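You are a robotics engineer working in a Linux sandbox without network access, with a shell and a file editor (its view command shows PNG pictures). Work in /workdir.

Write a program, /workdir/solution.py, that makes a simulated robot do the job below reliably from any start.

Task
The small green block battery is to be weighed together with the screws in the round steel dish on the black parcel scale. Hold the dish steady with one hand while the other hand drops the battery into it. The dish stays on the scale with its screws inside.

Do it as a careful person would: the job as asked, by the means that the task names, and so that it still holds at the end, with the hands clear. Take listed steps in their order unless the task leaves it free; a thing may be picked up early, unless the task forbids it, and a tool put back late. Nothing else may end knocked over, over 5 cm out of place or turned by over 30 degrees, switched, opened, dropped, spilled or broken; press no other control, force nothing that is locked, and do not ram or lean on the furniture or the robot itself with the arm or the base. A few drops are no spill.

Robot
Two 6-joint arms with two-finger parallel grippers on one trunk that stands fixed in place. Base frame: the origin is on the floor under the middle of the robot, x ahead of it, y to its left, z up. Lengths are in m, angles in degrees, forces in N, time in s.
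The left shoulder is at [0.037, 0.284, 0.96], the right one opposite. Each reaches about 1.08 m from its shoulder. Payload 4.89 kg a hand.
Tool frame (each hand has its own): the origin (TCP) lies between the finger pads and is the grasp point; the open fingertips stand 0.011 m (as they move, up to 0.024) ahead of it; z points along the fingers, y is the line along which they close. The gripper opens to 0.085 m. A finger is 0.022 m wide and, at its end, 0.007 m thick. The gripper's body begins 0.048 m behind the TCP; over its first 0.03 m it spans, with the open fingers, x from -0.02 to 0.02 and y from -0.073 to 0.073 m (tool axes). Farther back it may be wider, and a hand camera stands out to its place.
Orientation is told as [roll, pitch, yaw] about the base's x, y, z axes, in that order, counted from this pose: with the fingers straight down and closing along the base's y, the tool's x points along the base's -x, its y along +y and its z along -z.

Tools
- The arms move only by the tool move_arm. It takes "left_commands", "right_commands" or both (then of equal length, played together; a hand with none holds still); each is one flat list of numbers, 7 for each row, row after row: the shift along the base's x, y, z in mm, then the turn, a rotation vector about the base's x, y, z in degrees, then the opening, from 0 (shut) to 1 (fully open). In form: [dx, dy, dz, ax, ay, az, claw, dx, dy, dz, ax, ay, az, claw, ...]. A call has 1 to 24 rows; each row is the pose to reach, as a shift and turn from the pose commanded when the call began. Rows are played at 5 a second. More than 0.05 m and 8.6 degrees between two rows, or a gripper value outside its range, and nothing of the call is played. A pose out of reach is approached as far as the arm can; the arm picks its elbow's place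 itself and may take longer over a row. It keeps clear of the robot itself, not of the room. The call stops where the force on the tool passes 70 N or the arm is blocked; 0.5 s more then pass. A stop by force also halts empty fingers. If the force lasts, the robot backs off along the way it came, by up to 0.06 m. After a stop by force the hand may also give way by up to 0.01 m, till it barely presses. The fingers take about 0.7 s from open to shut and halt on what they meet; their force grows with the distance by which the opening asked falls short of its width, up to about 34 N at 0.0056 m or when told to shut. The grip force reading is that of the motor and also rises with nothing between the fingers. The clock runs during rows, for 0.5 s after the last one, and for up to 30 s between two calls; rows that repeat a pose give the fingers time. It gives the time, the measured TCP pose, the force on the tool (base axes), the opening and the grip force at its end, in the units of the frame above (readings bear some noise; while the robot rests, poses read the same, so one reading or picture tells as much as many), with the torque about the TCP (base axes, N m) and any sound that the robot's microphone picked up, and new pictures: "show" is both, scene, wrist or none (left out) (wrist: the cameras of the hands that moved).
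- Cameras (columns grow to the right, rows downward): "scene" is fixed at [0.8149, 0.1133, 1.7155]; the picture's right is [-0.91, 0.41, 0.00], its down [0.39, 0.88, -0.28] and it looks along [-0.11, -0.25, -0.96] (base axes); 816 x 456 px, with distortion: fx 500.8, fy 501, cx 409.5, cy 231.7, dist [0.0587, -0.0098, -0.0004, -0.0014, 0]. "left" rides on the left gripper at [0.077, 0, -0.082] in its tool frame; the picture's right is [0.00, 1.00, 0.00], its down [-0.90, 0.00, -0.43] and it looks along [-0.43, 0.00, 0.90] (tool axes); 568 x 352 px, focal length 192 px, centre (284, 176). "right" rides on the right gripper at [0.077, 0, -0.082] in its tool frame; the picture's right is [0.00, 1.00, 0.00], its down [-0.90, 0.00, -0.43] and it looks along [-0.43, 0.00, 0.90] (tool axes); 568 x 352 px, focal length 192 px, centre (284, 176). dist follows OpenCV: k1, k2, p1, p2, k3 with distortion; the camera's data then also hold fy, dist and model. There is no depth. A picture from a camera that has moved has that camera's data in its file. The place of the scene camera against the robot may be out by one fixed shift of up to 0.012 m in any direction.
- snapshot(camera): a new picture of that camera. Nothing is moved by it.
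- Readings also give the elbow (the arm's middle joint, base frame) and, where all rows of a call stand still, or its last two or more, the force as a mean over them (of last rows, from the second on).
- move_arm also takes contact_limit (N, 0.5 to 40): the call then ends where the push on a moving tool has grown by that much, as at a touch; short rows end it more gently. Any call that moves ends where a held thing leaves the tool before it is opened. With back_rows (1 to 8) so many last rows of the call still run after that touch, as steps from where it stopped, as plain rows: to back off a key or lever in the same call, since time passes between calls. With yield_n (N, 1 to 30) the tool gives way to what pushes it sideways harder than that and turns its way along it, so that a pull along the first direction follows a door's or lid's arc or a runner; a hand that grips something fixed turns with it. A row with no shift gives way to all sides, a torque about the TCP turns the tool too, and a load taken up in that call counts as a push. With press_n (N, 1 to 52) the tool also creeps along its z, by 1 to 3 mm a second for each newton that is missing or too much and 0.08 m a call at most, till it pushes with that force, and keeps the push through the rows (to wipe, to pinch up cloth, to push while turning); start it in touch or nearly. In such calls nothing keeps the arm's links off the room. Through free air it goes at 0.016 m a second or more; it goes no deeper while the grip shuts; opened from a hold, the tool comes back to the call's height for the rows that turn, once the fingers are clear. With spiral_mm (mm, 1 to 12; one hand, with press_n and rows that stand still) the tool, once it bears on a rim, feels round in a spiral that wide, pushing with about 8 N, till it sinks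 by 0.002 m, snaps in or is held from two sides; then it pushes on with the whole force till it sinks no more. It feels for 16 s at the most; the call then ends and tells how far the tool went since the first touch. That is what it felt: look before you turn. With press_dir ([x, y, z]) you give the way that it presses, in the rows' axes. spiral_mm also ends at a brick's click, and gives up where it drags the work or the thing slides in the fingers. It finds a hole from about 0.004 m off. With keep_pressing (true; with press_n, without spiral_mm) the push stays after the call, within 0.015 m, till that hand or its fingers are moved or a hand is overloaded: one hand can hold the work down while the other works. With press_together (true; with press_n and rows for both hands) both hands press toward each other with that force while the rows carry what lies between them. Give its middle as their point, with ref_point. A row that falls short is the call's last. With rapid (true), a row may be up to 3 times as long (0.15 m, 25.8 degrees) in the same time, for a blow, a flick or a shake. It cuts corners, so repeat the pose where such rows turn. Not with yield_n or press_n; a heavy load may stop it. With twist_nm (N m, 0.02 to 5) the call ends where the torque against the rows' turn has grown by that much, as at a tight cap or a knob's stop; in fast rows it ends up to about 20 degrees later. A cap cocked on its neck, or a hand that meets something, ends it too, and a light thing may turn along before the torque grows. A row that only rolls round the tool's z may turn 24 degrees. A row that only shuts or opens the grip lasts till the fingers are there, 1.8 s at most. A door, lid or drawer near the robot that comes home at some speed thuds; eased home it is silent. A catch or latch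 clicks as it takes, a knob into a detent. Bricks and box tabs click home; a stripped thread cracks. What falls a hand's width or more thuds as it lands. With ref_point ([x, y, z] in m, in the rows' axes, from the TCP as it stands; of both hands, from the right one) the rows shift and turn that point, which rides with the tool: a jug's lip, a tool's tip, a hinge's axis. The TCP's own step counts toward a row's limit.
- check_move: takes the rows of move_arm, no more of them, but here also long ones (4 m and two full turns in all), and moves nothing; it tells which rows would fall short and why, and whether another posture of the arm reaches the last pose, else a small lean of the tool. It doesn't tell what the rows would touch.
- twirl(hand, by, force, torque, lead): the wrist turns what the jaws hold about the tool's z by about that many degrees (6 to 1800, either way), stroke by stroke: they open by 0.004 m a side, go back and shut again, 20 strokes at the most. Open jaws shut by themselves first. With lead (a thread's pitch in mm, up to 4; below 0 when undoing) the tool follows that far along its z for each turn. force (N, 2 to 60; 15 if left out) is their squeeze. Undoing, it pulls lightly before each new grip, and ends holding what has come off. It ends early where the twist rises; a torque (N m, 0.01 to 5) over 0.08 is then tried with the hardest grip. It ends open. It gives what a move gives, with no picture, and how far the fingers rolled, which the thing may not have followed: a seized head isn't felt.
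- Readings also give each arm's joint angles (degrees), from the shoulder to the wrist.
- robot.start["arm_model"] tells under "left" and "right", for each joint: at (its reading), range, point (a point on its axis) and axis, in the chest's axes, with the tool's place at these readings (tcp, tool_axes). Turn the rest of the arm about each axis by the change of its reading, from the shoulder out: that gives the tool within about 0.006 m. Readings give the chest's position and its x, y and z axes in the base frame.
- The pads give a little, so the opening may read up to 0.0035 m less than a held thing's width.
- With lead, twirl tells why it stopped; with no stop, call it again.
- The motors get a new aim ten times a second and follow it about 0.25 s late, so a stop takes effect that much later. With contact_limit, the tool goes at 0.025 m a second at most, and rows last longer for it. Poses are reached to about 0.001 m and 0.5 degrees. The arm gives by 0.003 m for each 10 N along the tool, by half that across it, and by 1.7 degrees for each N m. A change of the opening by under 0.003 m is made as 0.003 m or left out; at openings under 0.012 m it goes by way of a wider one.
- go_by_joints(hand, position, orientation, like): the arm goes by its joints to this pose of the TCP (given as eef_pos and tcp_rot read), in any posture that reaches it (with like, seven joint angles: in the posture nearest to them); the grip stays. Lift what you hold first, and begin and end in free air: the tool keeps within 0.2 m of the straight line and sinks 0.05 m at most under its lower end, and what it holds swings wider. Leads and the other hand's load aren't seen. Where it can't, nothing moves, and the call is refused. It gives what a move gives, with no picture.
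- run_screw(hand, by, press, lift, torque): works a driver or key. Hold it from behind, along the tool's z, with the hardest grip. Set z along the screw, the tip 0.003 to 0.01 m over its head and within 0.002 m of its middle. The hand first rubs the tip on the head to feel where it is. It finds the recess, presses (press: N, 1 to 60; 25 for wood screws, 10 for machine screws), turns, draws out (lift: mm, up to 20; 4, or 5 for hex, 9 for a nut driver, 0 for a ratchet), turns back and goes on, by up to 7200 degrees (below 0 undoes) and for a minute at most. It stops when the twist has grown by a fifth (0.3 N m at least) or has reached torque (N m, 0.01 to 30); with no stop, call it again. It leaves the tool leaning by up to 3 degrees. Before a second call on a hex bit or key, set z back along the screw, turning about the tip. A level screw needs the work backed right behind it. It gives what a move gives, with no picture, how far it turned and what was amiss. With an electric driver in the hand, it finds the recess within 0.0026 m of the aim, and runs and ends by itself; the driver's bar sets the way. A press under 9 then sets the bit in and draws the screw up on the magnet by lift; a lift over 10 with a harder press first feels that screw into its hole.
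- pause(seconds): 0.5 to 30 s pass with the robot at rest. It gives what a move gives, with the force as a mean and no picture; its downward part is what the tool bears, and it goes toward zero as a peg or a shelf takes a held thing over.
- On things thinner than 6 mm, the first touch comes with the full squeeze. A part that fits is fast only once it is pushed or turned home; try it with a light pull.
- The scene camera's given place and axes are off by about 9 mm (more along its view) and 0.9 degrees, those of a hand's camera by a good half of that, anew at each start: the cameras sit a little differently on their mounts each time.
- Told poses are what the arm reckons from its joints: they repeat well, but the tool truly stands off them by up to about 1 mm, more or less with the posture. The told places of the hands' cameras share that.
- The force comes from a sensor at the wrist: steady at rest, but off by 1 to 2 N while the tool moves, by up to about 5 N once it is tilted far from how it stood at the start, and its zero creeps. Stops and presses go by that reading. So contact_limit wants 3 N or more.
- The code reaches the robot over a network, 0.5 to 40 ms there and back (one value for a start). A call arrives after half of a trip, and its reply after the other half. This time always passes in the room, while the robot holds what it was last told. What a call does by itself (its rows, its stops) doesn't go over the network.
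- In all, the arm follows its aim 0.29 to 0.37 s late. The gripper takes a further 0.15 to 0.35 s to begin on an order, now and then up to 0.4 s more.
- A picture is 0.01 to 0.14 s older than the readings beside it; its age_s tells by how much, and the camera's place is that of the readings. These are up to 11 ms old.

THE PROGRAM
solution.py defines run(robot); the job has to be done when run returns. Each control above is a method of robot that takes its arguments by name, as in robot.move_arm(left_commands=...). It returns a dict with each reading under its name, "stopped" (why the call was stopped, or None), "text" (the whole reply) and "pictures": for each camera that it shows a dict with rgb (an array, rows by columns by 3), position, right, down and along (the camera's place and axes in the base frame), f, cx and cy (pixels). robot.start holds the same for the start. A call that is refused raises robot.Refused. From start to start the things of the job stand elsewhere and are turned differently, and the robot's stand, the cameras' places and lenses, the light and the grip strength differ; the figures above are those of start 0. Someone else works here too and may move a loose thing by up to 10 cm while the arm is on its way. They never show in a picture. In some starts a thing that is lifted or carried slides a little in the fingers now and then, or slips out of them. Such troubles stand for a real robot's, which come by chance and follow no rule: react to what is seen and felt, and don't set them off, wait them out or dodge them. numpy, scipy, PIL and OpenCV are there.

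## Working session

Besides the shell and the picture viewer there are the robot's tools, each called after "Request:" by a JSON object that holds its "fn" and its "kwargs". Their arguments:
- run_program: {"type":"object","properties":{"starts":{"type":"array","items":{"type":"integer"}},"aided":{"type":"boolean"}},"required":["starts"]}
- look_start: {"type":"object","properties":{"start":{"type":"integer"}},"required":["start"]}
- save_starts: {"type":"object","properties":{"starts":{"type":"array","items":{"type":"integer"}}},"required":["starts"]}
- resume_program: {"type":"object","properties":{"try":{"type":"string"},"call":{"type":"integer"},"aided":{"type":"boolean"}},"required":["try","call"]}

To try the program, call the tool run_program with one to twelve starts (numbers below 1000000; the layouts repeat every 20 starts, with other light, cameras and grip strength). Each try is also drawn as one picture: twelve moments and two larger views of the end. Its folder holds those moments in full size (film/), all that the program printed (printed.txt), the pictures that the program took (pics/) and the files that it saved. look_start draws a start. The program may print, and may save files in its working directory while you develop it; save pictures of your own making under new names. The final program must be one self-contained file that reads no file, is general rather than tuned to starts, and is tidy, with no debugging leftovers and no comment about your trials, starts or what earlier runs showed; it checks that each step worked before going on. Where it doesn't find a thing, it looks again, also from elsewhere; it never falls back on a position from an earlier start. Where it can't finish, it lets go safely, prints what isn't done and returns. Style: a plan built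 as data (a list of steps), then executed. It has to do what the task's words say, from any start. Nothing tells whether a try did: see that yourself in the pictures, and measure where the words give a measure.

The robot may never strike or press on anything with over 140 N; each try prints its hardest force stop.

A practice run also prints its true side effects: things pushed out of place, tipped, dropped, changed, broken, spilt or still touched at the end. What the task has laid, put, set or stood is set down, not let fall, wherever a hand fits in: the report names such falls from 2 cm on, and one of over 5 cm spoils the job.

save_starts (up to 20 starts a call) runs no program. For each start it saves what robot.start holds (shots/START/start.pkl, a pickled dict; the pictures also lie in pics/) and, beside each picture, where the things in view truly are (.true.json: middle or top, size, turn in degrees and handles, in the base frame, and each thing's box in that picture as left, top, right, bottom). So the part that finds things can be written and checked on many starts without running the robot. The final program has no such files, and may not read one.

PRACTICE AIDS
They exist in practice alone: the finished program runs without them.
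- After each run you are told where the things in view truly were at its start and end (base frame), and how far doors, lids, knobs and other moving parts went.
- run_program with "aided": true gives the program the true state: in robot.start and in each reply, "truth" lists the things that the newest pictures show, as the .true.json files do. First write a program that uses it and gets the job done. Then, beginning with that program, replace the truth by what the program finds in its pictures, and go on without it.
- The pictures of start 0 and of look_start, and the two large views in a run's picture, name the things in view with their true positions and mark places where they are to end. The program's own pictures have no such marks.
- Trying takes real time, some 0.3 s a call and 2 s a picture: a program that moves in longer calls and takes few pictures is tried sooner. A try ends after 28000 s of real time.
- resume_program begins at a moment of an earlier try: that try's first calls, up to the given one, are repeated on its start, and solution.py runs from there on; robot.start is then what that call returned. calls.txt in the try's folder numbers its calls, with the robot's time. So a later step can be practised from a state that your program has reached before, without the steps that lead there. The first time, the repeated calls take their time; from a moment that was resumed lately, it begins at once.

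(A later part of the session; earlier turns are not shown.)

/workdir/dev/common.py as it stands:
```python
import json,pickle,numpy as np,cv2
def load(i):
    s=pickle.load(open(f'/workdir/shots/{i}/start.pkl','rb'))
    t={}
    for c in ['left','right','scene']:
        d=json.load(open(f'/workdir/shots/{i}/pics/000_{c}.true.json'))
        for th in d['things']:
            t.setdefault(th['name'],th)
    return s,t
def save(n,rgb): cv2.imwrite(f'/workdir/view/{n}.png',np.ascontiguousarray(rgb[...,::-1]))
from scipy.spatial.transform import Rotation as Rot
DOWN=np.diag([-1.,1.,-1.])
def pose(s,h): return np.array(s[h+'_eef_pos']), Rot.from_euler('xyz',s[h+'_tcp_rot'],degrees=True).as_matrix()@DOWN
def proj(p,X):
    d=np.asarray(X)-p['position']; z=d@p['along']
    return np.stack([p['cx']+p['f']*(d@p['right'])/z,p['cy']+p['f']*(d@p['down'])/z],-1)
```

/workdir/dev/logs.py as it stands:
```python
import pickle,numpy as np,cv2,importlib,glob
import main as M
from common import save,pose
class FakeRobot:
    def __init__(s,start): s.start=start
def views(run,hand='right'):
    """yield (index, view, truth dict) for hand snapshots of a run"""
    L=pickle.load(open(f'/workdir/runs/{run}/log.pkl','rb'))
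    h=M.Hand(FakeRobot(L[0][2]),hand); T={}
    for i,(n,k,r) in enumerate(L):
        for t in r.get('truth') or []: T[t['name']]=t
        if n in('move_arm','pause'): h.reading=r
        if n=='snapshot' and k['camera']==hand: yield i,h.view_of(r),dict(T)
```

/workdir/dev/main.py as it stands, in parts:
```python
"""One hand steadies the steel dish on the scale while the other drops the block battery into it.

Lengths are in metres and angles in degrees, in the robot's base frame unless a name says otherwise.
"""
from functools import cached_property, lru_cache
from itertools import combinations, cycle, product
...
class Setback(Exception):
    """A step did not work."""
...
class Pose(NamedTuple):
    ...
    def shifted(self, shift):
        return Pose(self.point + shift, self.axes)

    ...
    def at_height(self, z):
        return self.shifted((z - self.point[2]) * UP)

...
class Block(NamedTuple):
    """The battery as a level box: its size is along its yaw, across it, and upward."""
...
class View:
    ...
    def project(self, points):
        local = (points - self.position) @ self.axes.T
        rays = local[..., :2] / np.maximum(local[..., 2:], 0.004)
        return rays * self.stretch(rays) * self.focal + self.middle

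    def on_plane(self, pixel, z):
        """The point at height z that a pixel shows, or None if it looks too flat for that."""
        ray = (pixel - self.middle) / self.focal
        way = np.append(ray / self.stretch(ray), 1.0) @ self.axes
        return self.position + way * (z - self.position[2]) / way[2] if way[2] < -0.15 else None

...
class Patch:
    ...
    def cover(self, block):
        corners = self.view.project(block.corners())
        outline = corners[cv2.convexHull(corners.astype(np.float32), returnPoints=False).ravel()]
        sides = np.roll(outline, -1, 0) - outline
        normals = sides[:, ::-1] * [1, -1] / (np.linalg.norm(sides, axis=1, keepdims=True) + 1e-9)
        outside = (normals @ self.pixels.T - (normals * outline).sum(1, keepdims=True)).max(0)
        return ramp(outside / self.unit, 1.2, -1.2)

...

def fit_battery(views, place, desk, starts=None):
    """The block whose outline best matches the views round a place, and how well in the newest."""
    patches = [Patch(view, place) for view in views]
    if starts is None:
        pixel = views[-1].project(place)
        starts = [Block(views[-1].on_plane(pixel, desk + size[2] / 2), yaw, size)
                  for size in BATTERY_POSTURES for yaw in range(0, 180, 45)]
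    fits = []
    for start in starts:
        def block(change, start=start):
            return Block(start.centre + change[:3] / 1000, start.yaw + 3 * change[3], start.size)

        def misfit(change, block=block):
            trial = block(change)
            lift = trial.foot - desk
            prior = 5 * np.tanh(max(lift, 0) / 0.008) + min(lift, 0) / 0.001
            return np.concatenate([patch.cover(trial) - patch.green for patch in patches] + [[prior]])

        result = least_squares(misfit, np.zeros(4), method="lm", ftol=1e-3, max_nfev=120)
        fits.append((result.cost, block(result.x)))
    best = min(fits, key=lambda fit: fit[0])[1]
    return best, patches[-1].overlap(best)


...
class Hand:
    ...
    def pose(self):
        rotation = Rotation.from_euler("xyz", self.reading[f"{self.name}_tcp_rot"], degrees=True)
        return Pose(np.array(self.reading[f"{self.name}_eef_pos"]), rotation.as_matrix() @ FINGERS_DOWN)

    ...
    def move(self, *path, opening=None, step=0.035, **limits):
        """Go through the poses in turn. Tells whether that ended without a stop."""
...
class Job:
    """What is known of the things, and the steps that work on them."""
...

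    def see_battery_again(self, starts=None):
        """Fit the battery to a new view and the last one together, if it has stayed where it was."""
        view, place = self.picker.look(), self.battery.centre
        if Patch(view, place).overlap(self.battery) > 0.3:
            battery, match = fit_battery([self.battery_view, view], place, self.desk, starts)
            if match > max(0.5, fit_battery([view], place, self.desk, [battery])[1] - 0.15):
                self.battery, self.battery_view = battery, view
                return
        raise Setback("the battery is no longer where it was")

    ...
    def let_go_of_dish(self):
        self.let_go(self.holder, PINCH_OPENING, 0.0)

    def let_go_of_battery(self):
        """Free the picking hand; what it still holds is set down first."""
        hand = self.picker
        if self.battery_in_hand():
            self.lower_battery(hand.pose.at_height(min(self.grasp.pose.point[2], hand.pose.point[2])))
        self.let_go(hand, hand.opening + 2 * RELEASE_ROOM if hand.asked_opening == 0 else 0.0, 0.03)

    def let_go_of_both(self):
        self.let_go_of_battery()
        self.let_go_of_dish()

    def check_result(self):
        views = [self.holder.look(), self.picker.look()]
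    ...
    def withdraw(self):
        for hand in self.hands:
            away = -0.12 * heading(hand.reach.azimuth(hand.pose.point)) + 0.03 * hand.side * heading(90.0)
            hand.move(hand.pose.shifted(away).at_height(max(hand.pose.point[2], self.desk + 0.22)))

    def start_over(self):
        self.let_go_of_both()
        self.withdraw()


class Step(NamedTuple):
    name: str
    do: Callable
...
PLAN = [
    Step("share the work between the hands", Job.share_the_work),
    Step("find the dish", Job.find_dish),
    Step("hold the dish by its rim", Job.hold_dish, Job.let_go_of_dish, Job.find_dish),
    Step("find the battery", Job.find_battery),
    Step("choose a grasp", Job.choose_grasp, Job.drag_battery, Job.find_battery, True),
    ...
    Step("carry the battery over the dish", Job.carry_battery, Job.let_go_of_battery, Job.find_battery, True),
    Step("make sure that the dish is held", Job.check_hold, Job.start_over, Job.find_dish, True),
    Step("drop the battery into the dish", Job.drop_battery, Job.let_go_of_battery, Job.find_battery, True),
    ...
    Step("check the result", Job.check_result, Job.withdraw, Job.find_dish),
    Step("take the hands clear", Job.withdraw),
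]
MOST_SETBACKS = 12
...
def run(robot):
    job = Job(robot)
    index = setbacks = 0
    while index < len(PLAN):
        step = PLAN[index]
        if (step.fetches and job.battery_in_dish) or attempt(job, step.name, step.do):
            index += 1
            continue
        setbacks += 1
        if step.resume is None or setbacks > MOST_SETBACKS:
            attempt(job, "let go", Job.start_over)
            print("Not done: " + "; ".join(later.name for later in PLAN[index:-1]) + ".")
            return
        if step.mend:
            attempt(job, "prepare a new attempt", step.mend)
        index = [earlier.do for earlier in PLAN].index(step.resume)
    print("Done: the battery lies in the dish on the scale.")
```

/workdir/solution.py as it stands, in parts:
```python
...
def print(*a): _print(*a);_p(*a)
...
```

```bash
cd /workdir/runs; cut -c1-200 015_start40/notes.txt | sed -n 8,60p
```

```text
#26        fit_battery ([0.8384, -0.2382, 0.7707], 35.1, (0.0255, 0.017, 0.0445), 0.94, 'err', ([1.4, 1.8, -1.8], 35.0, 0)) 0.0s
#31 Could not carry the battery over the dish: test drop at r=0.105.
#36        fit_battery ([0.9437, 0.0123, 0.758], -8.4, (0.0445, 0.0255, 0.017), 0.76, 'err', ([19.7, -8.7, -21.5], 64.0, 90)) 0.2s
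#36        grasp az 82 width 0.0445 open 0.077 tilt 40 spare 0.023 release cost 3.61 spare 0.071 [-0.013 -0.003  0.003] 0.4s
#38 Could not aim at the battery: the battery is no longer where it was.
#45        fit_battery ([0.9202, 0.0208, 0.7852], 202.2, (0.0445, 0.017, 0.0255), 0.87, 'err', ([-3.8, -0.2, 5.7], 65.0, 90)) 0.3s
#45        grasp az 4 width 0.0170 open 0.058 tilt 20 spare 0.045 release cost 1.99 spare 0.033 [-0.01  -0.038  0.006] 0.9s
#47        fit_battery ([0.9206, 0.0212, 0.7832], 200.1, (0.0445, 0.017, 0.0255), 0.81, 'err', ([-3.4, 0.2, 3.7], 65.0, 90)) 0.9s
#47        fit_battery ([0.9216, 0.0202, 0.781], 196.4, (0.0445, 0.017, 0.0255), 0.81, 'err', ([-2.4, -0.8, 1.5], 65.0, 90)) 0.0s
#47        grasp az 11 width 0.0170 open 0.051 tilt 25 spare 0.055 release cost 1.99 spare 0.051 [-0.032  0.008  0.01 ] 0.8s
#51        fit_battery ([0.9212, 0.0216, 0.7804], 203.1, (0.0445, 0.017, 0.0255), 0.67, 'err', ([-2.8, 0.6, 0.9], 64.0, 90)) 0.0s
#51        fit_battery ([0.9208, 0.0257, 0.779], 220.4, (0.0445, 0.017, 0.0255), 0.79, 'err', ([-3.2, 4.7, -0.5], 64.0, 90)) 0.0s
#53 Could not carry the battery over the dish: the battery slipped out of the fingers.
#58        fit_battery ([0.9844, -0.0146, 0.7574], 98.3, (0.0445, 0.0255, 0.017), 0.95, 'err', ([0.4, 3.4, -0.1], 8.0, 90)) 0.3s
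#58        grasp az 53 width 0.0445 open 0.080 tilt 35 spare 0.031 release cost 6.72 spare 0.058 [-0.02   0.014  0.011] 0.4s
#60        fit_battery ([0.9829, -0.0147, 0.7596], 99.1, (0.0445, 0.0255, 0.017), 0.92, 'err', ([-1.1, 3.3, 2.1], 8.0, 90)) 0.8s
#60        fit_battery ([0.9855, -0.0106, 0.7572], 101.0, (0.0445, 0.0255, 0.017), 0.94, 'err', ([1.5, 7.4, -0.3], 8.0, 90)) 0.0s
#60        grasp az 54 width 0.0445 open 0.080 tilt 35 spare 0.032 release cost 6.72 spare 0.058 [-0.02   0.014  0.011] 0.4s
#64        fit_battery ([0.9843, -0.0123, 0.7584], 100.1, (0.0445, 0.0255, 0.017), 0.93, 'err', ([0.3, 5.7, 0.9], 8.0, 90)) 0.0s
#64        fit_battery ([0.9837, -0.0132, 0.7589], 99.3, (0.0445, 0.0255, 0.017), 0.94, 'err', ([-0.3, 4.8, 1.4], 8.0, 90)) 0.0s
#65    #65 95.5 right [0.9773, -0.0217, 0.7792] [0.1, -34.8, 54.0] F [-2.3, 0.0, -1.9] o 0.0263 elb 32.1 stopped in row 1 (right hand): the held thing left the tool; the comma 
#65 Could not grasp the battery: the fingers did not shut on the battery.
#73        fit_battery ([0.9938, -0.0032, 0.7578], 49.9, (0.0445, 0.0255, 0.017), 0.93, 'err', ([3.8, 2.8, 0.3], -36.0, 90)) 0.2s
#73        grasp az 50 width 0.0255 open 0.052 tilt 35 spare 0.034 release cost 2.91 spare 0.063 [-0.022  0.009  0.005] 0.3s
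#75        fit_battery ([0.9922, -0.003, 0.7598], 52.0, (0.0445, 0.0255, 0.017), 0.89, 'err', ([2.2, 3.0, 2.3], -36.0, 90)) 0.9s
#75        fit_battery ([0.9908, -0.005, 0.7615], 52.3, (0.0445, 0.0255, 0.017), 0.9, 'err', ([0.8, 1.0, 4.0], -36.0, 90)) 0.0s
#75        grasp az 52 width 0.0255 open 0.052 tilt 35 spare 0.033 release cost 2.91 spare 0.063 [-0.022  0.009  0.005] 0.3s
#79        fit_battery ([0.9916, -0.0038, 0.7598], 52.7, (0.0445, 0.0255, 0.017), 0.9, 'err', ([1.6, 2.2, 2.3], -36.0, 90)) 0.0s
#79        fit_battery ([0.9909, -0.0046, 0.7595], 53.4, (0.0445, 0.0255, 0.017), 0.91, 'err', ([0.9, 1.4, 2.0], -36.0, 90)) 0.0s
#83    #83 122.5 right [0.8729, 0.1041, 0.8225] [0.1, -35.1, 62.1] F [-2.3, 0.3, -0.2] o 0.0266 elb 47.0 stopped in row 3 (right hand): the force on the tool changed by as muc 
#94 Done: the battery lies in the dish on the scale.
```

```bash
cd /workdir/dev; python3 - <<'E'
s=open('main.py').read()
a='''        pixel = views[-1].project(place)
        starts = [Block(views[-1].on_plane(pixel, desk + size[2] / 2), yaw, size)
                  for size in BATTERY_POSTURES for yaw in range(0, 180, 45)]
'''
b='''        sight = place - views[0].position
        starts = [Block(place + sight * (desk + size[2] / 2 - place[2]) / sight[2], yaw, size)
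                  for size in BATTERY_POSTURES for yaw in range(0, 180, 45)]
'''
assert a in s
open('main.py','w').write(s.replace(a,b))
E
cat t13.py
```

```text
import sys,glob,main as M,numpy as np
from common import load
from logs import FakeRobot
from multiprocessing import Pool
def one(i):
    s,T=load(i); j=M.Job(FakeRobot(s))
    views=[M.View(s['pictures']['scene'])]+[h.first_view for h in j.hands]
    D,B=j.dish_spots(views),j.battery_spots(views)
    def rank(P,n):
        if n not in T: return 'hid'
        r=[k for k,p in enumerate(P) if M.flat_distance(p,np.array(T[n]['centre']))<.06]
        return r[0] if r else -1
    return i,rank(D,'steel parts dish'),rank(B,'block battery'),len(B),bool(D and B and B[0][1]>D[0][1]),[b.round(2).tolist() for b in B[:2]]
ids=sorted(int(p.split('/')[-1]) for p in glob.glob('/workdir/shots/*')); ids=[i for i in ids if i>=int(sys.argv[1])]
with Pool(2) as p:
    R=p.map(one,ids)
print(len(R),'starts; odd:');[print(r) for r in R if r[1] or r[2] or r[4]]
```

Request:
{"fn": "save_starts", "kwargs": {"starts": [60,61,62,63,64,65,66,67,68,69,70,71,72,73,74,75,76,77,78,79]}}

```text
shots/60: start.pkl, pics/000_scene.true.json, pics/000_right.true.json, pics/000_left.true.json
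shots/61: start.pkl, pics/000_scene.true.json, pics/000_right.true.json, pics/000_left.true.json
shots/62: start.pkl, pics/000_scene.true.json, pics/000_right.true.json, pics/000_left.true.json
shots/63: start.pkl, pics/000_scene.true.json, pics/000_right.true.json, pics/000_left.true.json
shots/64: start.pkl, pics/000_scene.true.json, pics/000_right.true.json, pics/000_left.true.json
shots/65: start.pkl, pics/000_scene.true.json, pics/000_right.true.json, pics/000_left.true.json
shots/66: start.pkl, pics/000_scene.true.json, pics/000_right.true.json, pics/000_left.true.json
shots/67: start.pkl, pics/000_scene.true.json, pics/000_right.true.json, pics/000_left.true.json
shots/68: start.pkl, pics/000_scene.true.json, pics/000_right.true.json, pics/000_left.true.json
shots/69: start.pkl, pics/000_scene.true.json, pics/000_right.true.json, pics/000_left.true.json
shots/70: start.pkl, pics/000_scene.true.json, pics/000_right.true.json, pics/000_left.true.json
shots/71: start.pkl, pics/000_scene.true.json, pics/000_right.true.json, pics/000_left.true.json
shots/72: start.pkl, pics/000_scene.true.json, pics/000_right.true.json, pics/000_left.true.json
shots/73: start.pkl, pics/000_scene.true.json, pics/000_right.true.json, pics/000_left.true.json
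shots/74: start.pkl, pics/000_scene.true.json, pics/000_right.true.json, pics/000_left.true.json
shots/75: start.pkl, pics/000_scene.true.json, pics/000_right.true.json, pics/000_left.true.json
shots/76: start.pkl, pics/000_scene.true.json, pics/000_right.true.json, pics/000_left.true.json
shots/77: start.pkl, pics/000_scene.true.json, pics/000_right.true.json, pics/000_left.true.json
shots/78: start.pkl, pics/000_scene.true.json, pics/000_right.true.json, pics/000_left.true.json
shots/79: start.pkl, pics/000_scene.true.json, pics/000_right.true.json, pics/000_left.true.json
```

Request:
{"fn": "save_starts", "kwargs": {"starts": [80,81,82,83,84,85,86,87,88,89,90,91,92,93,94,95,96,97,98,99]}}

```text
shots/80: start.pkl, pics/000_scene.true.json, pics/000_right.true.json, pics/000_left.true.json
shots/81: start.pkl, pics/000_scene.true.json, pics/000_right.true.json, pics/000_left.true.json
shots/82: start.pkl, pics/000_scene.true.json, pics/000_right.true.json, pics/000_left.true.json
shots/83: start.pkl, pics/000_scene.true.json, pics/000_right.true.json, pics/000_left.true.json
shots/84: start.pkl, pics/000_scene.true.json, pics/000_right.true.json, pics/000_left.true.json
shots/85: start.pkl, pics/000_scene.true.json, pics/000_right.true.json, pics/000_left.true.json
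shots/86: start.pkl, pics/000_scene.true.json, pics/000_right.true.json, pics/000_left.true.json
shots/87: start.pkl, pics/000_scene.true.json, pics/000_right.true.json, pics/000_left.true.json
shots/88: start.pkl, pics/000_scene.true.json, pics/000_right.true.json, pics/000_left.true.json
shots/89: start.pkl, pics/000_scene.true.json, pics/000_right.true.json, pics/000_left.true.json
shots/90: start.pkl, pics/000_scene.true.json, pics/000_right.true.json, pics/000_left.true.json
shots/91: start.pkl, pics/000_scene.true.json, pics/000_right.true.json, pics/000_left.true.json
shots/92: start.pkl, pics/000_scene.true.json, pics/000_right.true.json, pics/000_left.true.json
shots/93: start.pkl, pics/000_scene.true.json, pics/000_right.true.json, pics/000_left.true.json
shots/94: start.pkl, pics/000_scene.true.json, pics/000_right.true.json, pics/000_left.true.json
shots/95: start.pkl, pics/000_scene.true.json, pics/000_right.true.json, pics/000_left.true.json
shots/96: start.pkl, pics/000_scene.true.json, pics/000_right.true.json, pics/000_left.true.json
shots/97: start.pkl, pics/000_scene.true.json, pics/000_right.true.json, pics/000_left.true.json
shots/98: start.pkl, pics/000_scene.true.json, pics/000_right.true.json, pics/000_left.true.json
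shots/99: start.pkl, pics/000_scene.true.json, pics/000_right.true.json, pics/000_left.true.json
```

```bash
cd /workdir/dev; time python3 t13.py 0
```

```text
100 starts; odd:
real	1m20.971s
user	2m27.271s
sys	0m6.759s
```

```bash
cd /workdir/dev; python3 - <<'E'
s=open('main.py').read()
def rep(a,b,n=1):
    global s
    assert s.count(a)==n,(s.count(a),a)
    s=s.replace(a,b)
rep('def fit_battery(views, place, desk, starts=None):','def fit_battery(views, place, desk, guesses=None):')
rep('''    if starts is None:
        sight = place - views[0].position
        starts = [Block(place + sight * (desk + size[2] / 2 - place[2]) / sight[2], yaw, size)
                  for size in BATTERY_POSTURES for yaw in range(0, 180, 45)]
    fits = []
    for start in starts:
        def block(change, start=start):
            return Block(start.centre + change[:3] / 1000, start.yaw + 3 * change[3], start.size)
''','''    if guesses is None:
        sight = place - views[0].position
        guesses = [Block(place + sight * (desk + size[2] / 2 - place[2]) / sight[2], yaw, size)
                   for size in BATTERY_POSTURES for yaw in range(0, 180, 45)]
    fits = []
    for guess in guesses:
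        def block(change, guess=guess):
            return Block(guess.centre + change[:3] / 1000, guess.yaw + 3 * change[3], guess.size)
''')
rep('def see_battery_again(self, starts=None):','def see_battery_again(self, guesses=None):')
rep('place, self.desk, starts)','place, self.desk, guesses)')
rep('''    def let_go_of_both(self):
        self.let_go_of_battery()
        self.let_go_of_dish()

''','')
rep('''            hand.move(hand.pose.shifted(away).at_height(max(hand.pose.point[2], self.desk + 0.22)))

    def start_over(self):
        self.let_go_of_both()
        self.withdraw()
''','''            hand.move(hand.pose.shifted(away).at_height(max(hand.pose.point[2], self.desk + 0.22)))
        if any(hand.pose.point[2] < self.desk + 0.18 for hand in self.hands):
            raise Setback("a hand is still low over the desk")

    def let_go_and_withdraw(self):
        self.let_go_of_battery()
        self.let_go_of_dish()
        self.withdraw()
''')
rep('Job.start_over','Job.let_go_and_withdraw',2)
rep('''    Step("take the hands clear", Job.withdraw),''','''    Step("take the hands clear", Job.withdraw, None, Job.let_go_of_dish),''')
rep('for later in PLAN[index:-1])','for later in PLAN[index:-1] or [step])')
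rep('''"""One hand steadies the steel dish on the scale while the other drops the block battery into it.

''','''"""One hand steadies the steel dish on the scale while the other drops the block battery into it.

PLAN, at the end, lists the steps. A step that finds it has not worked raises Setback; the plan then
says what frees the hands and which earlier step looks again.
''')
open('main.py','w').write(s)
E
python3 -m pyflakes main.py 2>&1 | head; awk 'length>120{print FILENAME": "FNR}' main.py; python3 - <<'E'
import re,ast
s=open('/workdir/dev/main.py').read(); t=ast.parse(s)
names=[n.name for n in ast.walk(t) if isinstance(n,(ast.FunctionDef,ast.ClassDef))]+[x.id for n in t.body if isinstance(n,ast.Assign) for x in n.targets if isinstance(x,ast.Name)]+[a.asname or a.name for n in t.body if isinstance(n,(ast.Import,ast.ImportFrom)) for a in n.names]
print('used once:',[n for n in set(names) if len(re.findall(r'\b'+n+r'\b',s))<2])
print([l for l in s.split('\n') if re.search(r'open\(|truth|pickle|trial|\bstarts?\b',l)])
E
cp main.py ../solution.py; sed -n '/^class Step/,$p' ../solution.py
```

```text
python3.13: No module named pyflakes
used once: []
['    def __init__(self, start, hand):', '        model = start["arm_model"][hand]', '        chest = np.array(start["chest axes"])', '        point = np.array(model["point"]) @ chest + start["chest position"]', '        tcp = np.array(model["tcp"]) @ chest + start["chest position"]', '# Edges of a finger pad in mm from the middle of its gap: start, end, the brighter side, samples.', '            trial = block(change)', '            lift = trial.foot - desk', '            return np.concatenate([patch.cover(trial) - patch.green for patch in patches] + [[prior]])', '        self.reach = Reach(robot.start, name)', '        self.reading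, self.asked_opening = robot.start, FULL_OPENING', '        self.first_view = self.view_of(robot.start)', '        start, spin = grasp.pose, grasp.pose.turn_to(release)', '        end = release.at_height(start.point[2]).point', '        bend = np.array([end[0], start.point[1], end[2]])', '        track = bend + (1 - share) ** 3 * (start.point - bend) + share ** 3 * (end - bend)', '                      turn(spin, mark / (run[-1] + 1e-9)) @ start.axes) for mark in marks]', '        load = start.to_tool(spread(grasp.battery.corners(), 0.006))', '        views = [View(self.robot.start["pictures"]["scene"])] + [hand.first_view for hand in self.hands]', '        start, end = self.planner.choose_drag(self.battery)', '        self.travel(hand, start.shifted(0.015 * UP), 0)', '        if not hand.move(start.shifted(-0.006 * UP), contact_limit=3):']
class Step(NamedTuple):
    name: str
    do: Callable
    mend: Callable = None       # what to do after a setback
    resume: Callable = None     # the step to go on from after a setback; with none, the job ends there
    fetches: bool = False       # not needed once the battery lies in the dish


PLAN = [
    Step("share the work between the hands", Job.share_the_work),
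    Step("find the dish", Job.find_dish),
    Step("hold the dish by its rim", Job.hold_dish, Job.let_go_of_dish, Job.find_dish),
    Step("find the battery", Job.find_battery),
    Step("choose a grasp", Job.choose_grasp, Job.drag_battery, Job.find_battery, True),
    Step("aim at the battery", Job.aim_at_battery, Job.let_go_of_battery, Job.find_battery, True),
    Step("choose the grasp from close by", Job.choose_grasp, Job.drag_battery, Job.find_battery, True),
    Step("grasp the battery", Job.grasp_battery, Job.let_go_of_battery, Job.find_battery, True),
    Step("carry the battery over the dish", Job.carry_battery, Job.let_go_of_battery, Job.find_battery, True),
    Step("make sure that the dish is held", Job.check_hold, Job.let_go_and_withdraw, Job.find_dish, True),
    Step("drop the battery into the dish", Job.drop_battery, Job.let_go_of_battery, Job.find_battery, True),
    Step("see the battery lie in the dish", Job.see_battery_in_dish, None, Job.find_battery, True),
    Step("let go of the dish", Job.let_go_of_dish),
    Step("check the result", Job.check_result, Job.withdraw, Job.find_dish),
    Step("take the hands clear", Job.withdraw, None, Job.let_go_of_dish),
]
MOST_SETBACKS = 12


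def attempt(job, name, action):
    """Do one thing and tell whether it worked."""
    try:
        action(job)
    except (Setback, job.robot.Refused) as trouble:
        print(f"Could not {name}: {trouble}.")
        return False
    return True


def run(robot):
    job = Job(robot)
    index = setbacks = 0
    while index < len(PLAN):
        step = PLAN[index]
        if (step.fetches and job.battery_in_dish) or attempt(job, step.name, step.do):
            index += 1
            continue
        setbacks += 1
        if step.resume is None or setbacks > MOST_SETBACKS:
            attempt(job, "let go", Job.let_go_and_withdraw)
            print("Not done: " + "; ".join(later.name for later in PLAN[index:-1] or [step]) + ".")
            return
        if step.mend:
            attempt(job, "prepare a new attempt", step.mend)
        index = [earlier.do for earlier in PLAN].index(step.resume)
    print("Done: the battery lies in the dish on the scale.")
```

```bash
cd /workdir/dev; python3 - <<'E'
s=open('main.py').read()
def rep(a,b,n=1):
    global s
    assert s.count(a)==n,(s.count(a),a)
    s=s.replace(a,b)
rep('trial = block(change)','moved = block(change)'); rep('trial.foot','moved.foot'); rep('patch.cover(trial)','patch.cover(moved)')
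rep('# the step to go on from after a setback; with none, the job ends there','# the step to go on from after a setback, if not this one')
rep('MOST_SETBACKS = 12','MOST_SETBACKS_PER_STEP = 6')
rep('''    index = setbacks = 0
''','''    index, setbacks = 0, [0] * len(PLAN)
''')
rep('''        setbacks += 1
        if step.resume is None or setbacks > MOST_SETBACKS:
''','''        setbacks[index] += 1
        if setbacks[index] > MOST_SETBACKS_PER_STEP:
''')
rep('''        index = [earlier.do for earlier in PLAN].index(step.resume)
''','''        if step.resume:
            index = [earlier.do for earlier in PLAN].index(step.resume)
''')
open('main.py','w').write(s)
E
cp main.py ../solution.py; python3 -c "import main"
```

```text
(no output)
```

Request:
{"fn": "run_program", "kwargs": {"starts": [100,101,102,103,104,105,106,107,108,109]}}

```text
start 100: the program ran to its end; ended at 54 s after 41 calls; force stops 0; side effects: none; picture: runs/018_start100/film.png
truly, at the start (base frame, m): steel parts dish middle [0.898, 0.1, 0.789], turned -90.0 degrees; block battery middle [0.837, -0.24, 0.774], turned 35.0 degrees; parcel scale tare button middle [0.794, 0.045, 0.769], slid to -0.0 (shut 0.0, open 0.002); parcel scale middle [0.88, 0.1, 0.759], turned -90.0 degrees
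truly, at the end (base frame, m): steel parts dish middle [0.899, 0.1, 0.789], turned -89.0 degrees; block battery middle [0.897, 0.072, 0.806], turned 33.0 degrees; parcel scale tare button middle [0.794, 0.045, 0.769], slid to -0.0 (shut 0.0, open 0.002); case screw middle [0.882, 0.088, 0.786], turned 11.0 degrees; case screw middle [0.909, 0.121, 0.786], turned -69.0 degrees; case screw middle [0.92, 0.083, 0.786], turned 126.0 degrees; parcel scale middle [0.88, 0.1, 0.759], turned -90.0 degrees; hard drive middle [1.092, 0.165, 0.76], turned -89.0 degrees; hard drive middle [1.092, -0.095, 0.76], turned -89.0 degrees; hard drive middle [1.093, 0.034, 0.76], turned -91.0 degrees; cross screwdriver middle [1.035, -0.255, 0.765], turned -86.0 degrees; patch lead middle [1.103, 0.359, 0.753]; right patch plug middle [1.168, 0.26, 0.757], turned -90.0 degrees
truly, parts that move: parcel scale tare button slides from 0 (shut) to 2 (open) mm: -0 at the start, -0 to -0 on the way, -0 at the end; label print button slides from 0 (shut) to 2 (open) mm: -0 at the start, -0 to -0 on the way, -0 at the end; cable test button slides from 0 (shut) to 2 (open) mm: -0 at the start, -0 to -0 on the way, -0 at the end; dock clone button slides from 0 (shut) to 2 (open) mm: -0 at the start, -0 to -0 on the way, -0 at the end; dock test button slides from 0 (shut) to 2 (open) mm: -0 at the start, -0 to -0 on the way, -0 at the end; dock erase button slides from 0 (shut) to 2 (open) mm: -0 at the start, -0 to -0 on the way, -0 at the end
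Done: the battery lies in the dish on the scale.

start 101: the program ran to its end; ended at 55 s after 40 calls; force stops 0; side effects: none; picture: runs/018_start101/film.png
truly, at the start (base frame, m): steel parts dish middle [0.898, 0.1, 0.789], turned -90.0 degrees; block battery middle [0.801, -0.078, 0.774], turned 82.0 degrees
truly, at the end (base frame, m): steel parts dish middle [0.898, 0.1, 0.789], turned -90.0 degrees; block battery middle [0.864, 0.081, 0.806], turned 122.0 degrees; parcel scale tare button middle [0.794, 0.045, 0.769], slid to -0.0 (shut 0.0, open 0.002); case screw middle [0.88, 0.088, 0.786], turned 10.0 degrees; case screw middle [0.908, 0.12, 0.786], turned -70.0 degrees; case screw middle [0.918, 0.082, 0.786], turned 125.0 degrees; parcel scale middle [0.88, 0.1, 0.759], turned -90.0 degrees; hard drive middle [1.092, 0.165, 0.76], turned -89.0 degrees; patch lead middle [1.103, 0.359, 0.753]; hard drive middle [1.093, 0.034, 0.76], turned -91.0 degrees; hard drive middle [1.092, -0.095, 0.76], turned -89.0 degrees; cross screwdriver middle [1.035, -0.255, 0.765], turned -86.0 degrees; right patch plug middle [1.168, 0.26, 0.757], turned -90.0 degrees
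truly, parts that move: parcel scale tare button slides from 0 (shut) to 2 (open) mm: -0 at the start, -0 to -0 on the way, -0 at the end; label print button slides from 0 (shut) to 2 (open) mm: -0 at the start, -0 to -0 on the way, -0 at the end; cable test button slides from 0 (shut) to 2 (open) mm: -0 at the start, -0 to -0 on the way, -0 at the end; dock clone button slides from 0 (shut) to 2 (open) mm: -0 at the start, -0 to -0 on the way, -0 at the end
Done: the battery lies in the dish on the scale.

start 102: the program ran to its end; ended at 54 s after 40 calls; force stops 0; side effects: none; picture: runs/018_start102/film.png
truly, at the start (base frame, m): steel parts dish middle [0.898, 0.05, 0.789], turned -90.0 degrees; block battery middle [0.984, -0.299, 0.774], turned -178.0 degrees; parcel scale tare button middle [0.794, -0.005, 0.769], slid to -0.0 (shut 0.0, open 0.002)
truly, at the end (base frame, m): steel parts dish middle [0.895, 0.05, 0.789], turned -93.0 degrees; block battery middle [0.887, 0.017, 0.806], turned -135.0 degrees; parcel scale tare button middle [0.794, -0.005, 0.769], slid to -0.0 (shut 0.0, open 0.002); case screw middle [0.875, 0.039, 0.786], turned 7.0 degrees; case screw middle [0.912, 0.03, 0.786], turned 121.0 degrees; case screw middle [0.905, 0.069, 0.786], turned -73.0 degrees; parcel scale middle [0.88, 0.05, 0.759], turned -90.0 degrees; hard drive middle [1.093, -0.016, 0.76], turned -91.0 degrees; hard drive middle [1.092, 0.115, 0.76], turned -89.0 degrees; hard drive middle [1.092, -0.145, 0.76], turned -89.0 degrees; cross screwdriver middle [1.035, -0.305, 0.765], turned -86.0 degrees; patch lead middle [1.103, 0.309, 0.753]; right patch plug middle [1.168, 0.21, 0.757], turned -90.0 degrees
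truly, parts that move: parcel scale tare button slides from 0 (shut) to 2 (open) mm: -0 at the start, -0 to -0 on the way, -0 at the end; cable test button slides from 0 (shut) to 2 (open) mm: -0 at the start, -0 to -0 on the way, -0 at the end; dock clone button slides from 0 (shut) to 2 (open) mm: -0 at the start, -0 to -0 on the way, -0 at the end; cable tester power switch slides from 0 (shut) to 12 (open) mm: 0 at the start, 0 to 0 on the way, 0 at the end; label print button slides from 0 (shut) to 2 (open) mm: -0 at the start, -0 to -0 on the way, -0 at the end; dock test button slides from 0 (shut) to 2 (open) mm: -0 at the start, -0 to -0 on the way, -0 at the end; dock erase button slides from 0 (shut) to 2 (open) mm: -0 at the start, -0 to -0 on the way, -0 at the end
Done: the battery lies in the dish on the scale.

start 103: the program ran to its end; ended at 54 s after 40 calls; force stops 0; side effects: none; picture: runs/018_start103/film.png
truly, at the start (base frame, m): steel parts dish middle [0.948, 0.05, 0.789], turned -90.0 degrees; block battery middle [0.882, -0.293, 0.774], turned -90.0 degrees; parcel scale tare button middle [0.844, -0.005, 0.769], slid to -0.0 (shut 0.0, open 0.002)
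truly, at the end (base frame, m): steel parts dish middle [0.947, 0.05, 0.789], turned -91.0 degrees; block battery middle [0.928, 0.012, 0.806], turned -31.0 degrees; parcel scale tare button middle [0.844, -0.005, 0.769], slid to -0.0 (shut 0.0, open 0.002); case screw middle [0.929, 0.038, 0.786], turned 9.0 degrees; case screw middle [0.957, 0.07, 0.786], turned -71.0 degrees; case screw middle [0.967, 0.031, 0.786], turned 124.0 degrees; parcel scale middle [0.93, 0.05, 0.759], turned -90.0 degrees; hard drive middle [1.142, 0.115, 0.76], turned -89.0 degrees; hard drive middle [1.142, -0.145, 0.76], turned -89.0 degrees; cross screwdriver middle [1.085, -0.305, 0.765], turned -86.0 degrees; patch lead middle [1.153, 0.309, 0.753]; hard drive middle [1.143, -0.016, 0.76], turned -91.0 degrees; right patch plug middle [1.218, 0.21, 0.757], turned -90.0 degrees
truly, parts that move: parcel scale tare button slides from 0 (shut) to 2 (open) mm: -0 at the start, -0 to -0 on the way, -0 at the end; label print button slides from 0 (shut) to 2 (open) mm: -0 at the start, -0 to -0 on the way, -0 at the end; cable test button slides from 0 (shut) to 2 (open) mm: -0 at the start, -0 to -0 on the way, -0 at the end; dock clone button slides from 0 (shut) to 2 (open) mm: -0 at the start, -0 to -0 on the way, -0 at the end; cable tester power switch slides from 0 (shut) to 12 (open) mm: 0 at the start, 0 to 0 on the way, 0 at the end; dock test button slides from 0 (shut) to 2 (open) mm: -0 at the start, -0 to -0 on the way, -0 at the end; dock erase button slides from 0 (shut) to 2 (open) mm: -0 at the start, -0 to -0 on the way, -0 at the end
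Done: the battery lies in the dish on the scale.

start 104: the program ran to its end; ended at 56 s after 40 calls; force stops 0; side effects: none; picture: runs/018_start104/film.png
truly, at the start (base frame, m): steel parts dish middle [0.948, 0.1, 0.789], turned -90.0 degrees; block battery middle [0.847, -0.207, 0.774], turned -85.0 degrees
truly, at the end (base frame, m): steel parts dish middle [0.948, 0.1, 0.789], turned -90.0 degrees; block battery middle [0.911, 0.079, 0.806], turned -63.0 degrees; parcel scale tare button middle [0.844, 0.045, 0.769], slid to -0.0 (shut 0.0, open 0.002); case screw middle [0.93, 0.088, 0.786], turned 10.0 degrees; case screw middle [0.958, 0.12, 0.786], turned -70.0 degrees; case screw middle [0.968, 0.082, 0.786], turned 125.0 degrees; parcel scale middle [0.93, 0.1, 0.759], turned -90.0 degrees; hard drive middle [1.142, 0.165, 0.76], turned -89.0 degrees; patch lead middle [1.153, 0.359, 0.753]; hard drive middle [1.143, 0.034, 0.76], turned -91.0 degrees; hard drive middle [1.142, -0.095, 0.76], turned -89.0 degrees; cross screwdriver middle [1.085, -0.255, 0.765], turned -86.0 degrees; right patch plug middle [1.218, 0.26, 0.757], turned -90.0 degrees
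truly, parts that move: parcel scale tare button slides from 0 (shut) to 2 (open) mm: -0 at the start, -0 to -0 on the way, -0 at the end; dock clone button slides from 0 (shut) to 2 (open) mm: -0 at the start, -0 to -0 on the way, -0 at the end; label print button slides from 0 (shut) to 2 (open) mm: -0 at the start, -0 to -0 on the way, -0 at the end; cable test button slides from 0 (shut) to 2 (open) mm: -0 at the start, -0 to -0 on the way, -0 at the end; dock test button slides from 0 (shut) to 2 (open) mm: -0 at the start, -0 to -0 on the way, -0 at the end; dock erase button slides from 0 (shut) to 2 (open) mm: -0 at the start, -0 to -0 on the way, -0 at the end
Done: the battery lies in the dish on the scale.

start 105: the program ran to its end; ended at 54 s after 42 calls; force stops 0; side effects: none; picture: runs/018_start105/film.png
truly, at the start (base frame, m): steel parts dish middle [0.948, 0.1, 0.789], turned -90.0 degrees; block battery middle [1.029, -0.015, 0.774], turned 0.0 degrees; parcel scale tare button middle [0.844, 0.045, 0.769], slid to -0.0 (shut 0.0, open 0.002)
truly, at the end (base frame, m): steel parts dish middle [0.947, 0.099, 0.789], turned -91.0 degrees; block battery middle [0.928, 0.12, 0.806], turned 44.0 degrees; parcel scale tare button middle [0.844, 0.045, 0.769], slid to -0.0 (shut 0.0, open 0.002); case screw middle [0.929, 0.087, 0.786], turned 9.0 degrees; case screw middle [0.957, 0.119, 0.786], turned -71.0 degrees; parcel scale middle [0.93, 0.1, 0.759], turned -90.0 degrees; case screw middle [0.967, 0.08, 0.786], turned 124.0 degrees; hard drive middle [1.142, 0.165, 0.76], turned -89.0 degrees; patch lead middle [1.153, 0.359, 0.753]; hard drive middle [1.143, 0.034, 0.76], turned -91.0 degrees;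 hard drive middle [1.142, -0.095, 0.76], turned -89.0 degrees; cross screwdriver middle [1.085, -0.255, 0.765], turned -86.0 degrees; right patch plug middle [1.218, 0.26, 0.757], turned -90.0 degrees
truly, parts that move: parcel scale tare button slides from 0 (shut) to 2 (open) mm: -0 at the start, -0 to -0 on the way, -0 at the end; dock clone button slides from 0 (shut) to 2 (open) mm: -0 at the start, -0 to -0 on the way, -0 at the end; label print button slides from 0 (shut) to 2 (open) mm: -0 at the start, -0 to -0 on the way, -0 at the end; cable test button slides from 0 (shut) to 2 (open) mm: -0 at the start, -0 to -0 on the way, -0 at the end; dock test button slides from 0 (shut) to 2 (open) mm: -0 at the start, -0 to -0 on the way, -0 at the end
Done: the battery lies in the dish on the scale.

start 106: the program ran to its end; ended at 73 s after 53 calls; force stops 0; side effects: none; picture: runs/018_start106/film.png
truly, at the start (base frame, m): steel parts dish middle [0.948, 0.1, 0.789], turned -90.0 degrees; block battery middle [1.017, -0.325, 0.774], turned 179.0 degrees; parcel scale tare button middle [0.844, 0.045, 0.769], slid to -0.0 (shut 0.0, open 0.002)
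truly, at the end (base frame, m): steel parts dish middle [0.948, 0.1, 0.789], turned -90.0 degrees; block battery middle [0.916, 0.108, 0.795], turned -12.0 degrees; parcel scale tare button middle [0.844, 0.045, 0.769], slid to -0.0 (shut 0.0, open 0.002); case screw middle [0.958, 0.121, 0.786], turned -70.0 degrees; case screw middle [0.968, 0.082, 0.786], turned 125.0 degrees; parcel scale middle [0.93, 0.1, 0.759], turned -90.0 degrees; hard drive middle [1.142, 0.165, 0.76], turned -89.0 degrees; patch lead middle [1.153, 0.359, 0.753]; hard drive middle [1.143, 0.034, 0.76], turned -91.0 degrees; hard drive middle [1.142, -0.095, 0.76], turned -89.0 degrees; cross screwdriver middle [1.085, -0.255, 0.765], turned -86.0 degrees; right patch plug middle [1.218, 0.26, 0.757], turned -90.0 degrees
truly, parts that move: parcel scale tare button slides from 0 (shut) to 2 (open) mm: -0 at the start, -0 to -0 on the way, -0 at the end; label print button slides from 0 (shut) to 2 (open) mm: -0 at the start, -0 to -0 on the way, -0 at the end; cable test button slides from 0 (shut) to 2 (open) mm: -0 at the start, -0 to -0 on the way, -0 at the end; dock clone button slides from 0 (shut) to 2 (open) mm: -0 at the start, -0 to -0 on the way, -0 at the end; cable tester power switch slides from 0 (shut) to 12 (open) mm: 0 at the start, 0 to 0 on the way, 0 at the end; dock erase button slides from 0 (shut) to 2 (open) mm: -0 at the start, -0 to -0 on the way, -0 at the end; dock test button slides from 0 (shut) to 2 (open) mm: -0 at the start, -0 to -0 on the way, -0 at the end
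Could not carry the battery over the dish: the battery slipped out of the fingers.
Done: the battery lies in the dish on the scale.

start 107: the program ran to its end; ended at 56 s after 40 calls; force stops 0; side effects: none; picture: runs/018_start107/film.png
truly, at the start (base frame, m): steel parts dish middle [0.998, 0.1, 0.789], turned -90.0 degrees; block battery middle [0.964, -0.16, 0.774], turned 62.0 degrees
truly, at the end (base frame, m): steel parts dish middle [1.0, 0.098, 0.789], turned -89.0 degrees; block battery middle [0.965, 0.103, 0.806], turned 26.0 degrees; parcel scale tare button middle [0.894, 0.045, 0.769], slid to -0.0 (shut 0.0, open 0.002); case screw middle [1.01, 0.118, 0.786], turned -69.0 degrees; parcel scale middle [0.98, 0.1, 0.759], turned -90.0 degrees; case screw middle [1.02, 0.081, 0.786], turned 126.0 degrees; hard drive middle [1.192, 0.165, 0.76], turned -89.0 degrees; patch lead middle [1.203, 0.359, 0.753]; hard drive middle [1.193, 0.034, 0.76], turned -91.0 degrees; hard drive middle [1.192, -0.095, 0.76], turned -89.0 degrees; cross screwdriver middle [1.135, -0.255, 0.765], turned -86.0 degrees
truly, parts that move: parcel scale tare button slides from 0 (shut) to 2 (open) mm: -0 at the start, -0 to -0 on the way, -0 at the end; dock clone button slides from 0 (shut) to 2 (open) mm: -0 at the start, -0 to -0 on the way, -0 at the end; label print button slides from 0 (shut) to 2 (open) mm: -0 at the start, -0 to -0 on the way, -0 at the end; cable test button slides from 0 (shut) to 2 (open) mm: -0 at the start, -0 to -0 on the way, -0 at the end; dock test button slides from 0 (shut) to 2 (open) mm: -0 at the start, -0 to -0 on the way, -0 at the end
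Done: the battery lies in the dish on the scale.

start 108: the program ran to its end; ended at 74 s after 53 calls; force stops 0; side effects: none; picture: runs/018_start108/film.png
truly, at the start (base frame, m): steel parts dish middle [0.998, 0.1, 0.789], turned -90.0 degrees; block battery middle [0.896, -0.193, 0.774], turned -75.0 degrees
truly, at the end (base frame, m): steel parts dish middle [0.999, 0.1, 0.789], turned -89.0 degrees; block battery middle [0.967, 0.107, 0.791], turned -58.0 degrees; parcel scale tare button middle [0.894, 0.045, 0.769], slid to -0.0 (shut 0.0, open 0.002); case screw middle [1.009, 0.12, 0.786], turned -69.0 degrees; parcel scale middle [0.98, 0.1, 0.759], turned -90.0 degrees; case screw middle [1.02, 0.082, 0.786], turned 126.0 degrees; hard drive middle [1.192, 0.165, 0.76], turned -89.0 degrees; patch lead middle [1.203, 0.359, 0.753]; hard drive middle [1.193, 0.034, 0.76], turned -91.0 degrees; hard drive middle [1.192, -0.095, 0.76], turned -89.0 degrees; cross screwdriver middle [1.135, -0.255, 0.765], turned -86.0 degrees
truly, parts that move: parcel scale tare button slides from 0 (shut) to 2 (open) mm: -0 at the start, -0 to -0 on the way, -0 at the end; label print button slides from 0 (shut) to 2 (open) mm: -0 at the start, -0 to -0 on the way, -0 at the end; dock clone button slides from 0 (shut) to 2 (open) mm: -0 at the start, -0 to -0 on the way, -0 at the end; cable tester power switch slides from 0 (shut) to 12 (open) mm: 0 at the start, 0 to 0 on the way, 0 at the end; cable test button slides from 0 (shut) to 2 (open) mm: -0 at the start, -0 to -0 on the way, -0 at the end
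Could not carry the battery over the dish: the battery slipped out of the fingers.
Done: the battery lies in the dish on the scale.

start 109: the program ran to its end; ended at 58 s after 40 calls; force stops 0; side effects: none; picture: runs/018_start109/film.png
truly, at the start (base frame, m): steel parts dish middle [0.948, 0.15, 0.789], turned -90.0 degrees; block battery middle [0.819, 0.003, 0.774], turned 81.0 degrees
truly, at the end (base frame, m): steel parts dish middle [0.947, 0.15, 0.789], turned -91.0 degrees; block battery middle [0.911, 0.125, 0.806], turned 123.0 degrees; parcel scale tare button middle [0.844, 0.095, 0.769], slid to -0.0 (shut 0.0, open 0.002); case screw middle [0.957, 0.17, 0.786], turned -71.0 degrees; case screw middle [0.929, 0.138, 0.786], turned 9.0 degrees; parcel scale middle [0.93, 0.15, 0.759], turned -90.0 degrees; case screw middle [0.967, 0.132, 0.786], turned 124.0 degrees; hard drive middle [1.142, 0.215, 0.76], turned -89.0 degrees; patch lead middle [1.153, 0.409, 0.753]; hard drive middle [1.142, -0.045, 0.76], turned -89.0 degrees; cross screwdriver middle [1.085, -0.205, 0.765], turned -86.0 degrees; hard drive middle [1.143, 0.084, 0.76], turned -91.0 degrees; right patch plug middle [1.218, 0.31, 0.757], turned -90.0 degrees
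truly, parts that move: parcel scale tare button slides from 0 (shut) to 2 (open) mm: -0 at the start, -0 to -0 on the way, -0 at the end; label print button slides from 0 (shut) to 2 (open) mm: -0 at the start, -0 to -0 on the way, -0 at the end; dock clone button slides from 0 (shut) to 2 (open) mm: -0 at the start, -0 to -0 on the way, -0 at the end; cable test button slides from 0 (shut) to 2 (open) mm: -0 at the start, -0 to -0 on the way, -0 at the end; dock test button slides from 0 (shut) to 2 (open) mm: -0 at the start, -0 to -0 on the way, -0 at the end
Done: the battery lies in the dish on the scale.
```

```bash
cd /workdir/dev; cat > t16.py <<'E'
import sys,glob,json,cv2,numpy as np
rows=[]
for run in sys.argv[1:]:
    tiles=[]
    for h in('left','right'):
        for f in sorted(glob.glob(f'/workdir/runs/{run}/pics/*_{h}.png'))[-2:]:
            im=cv2.imread(f)[20:300,120:450]; im=cv2.resize(im,None,fx=1.25,fy=1.25,interpolation=cv2.INTER_CUBIC)
            cv2.putText(im,run[4:]+' '+f.split('/')[-1],(5,18),0,.55,(0,0,255),2); tiles.append(im)
    rows.append(np.hstack(tiles))
cv2.imwrite('/workdir/view/t16.png',np.vstack(rows))
E
python3 t16.py 018_start106 018_start107 018_start108
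```

```text
(no output)
```

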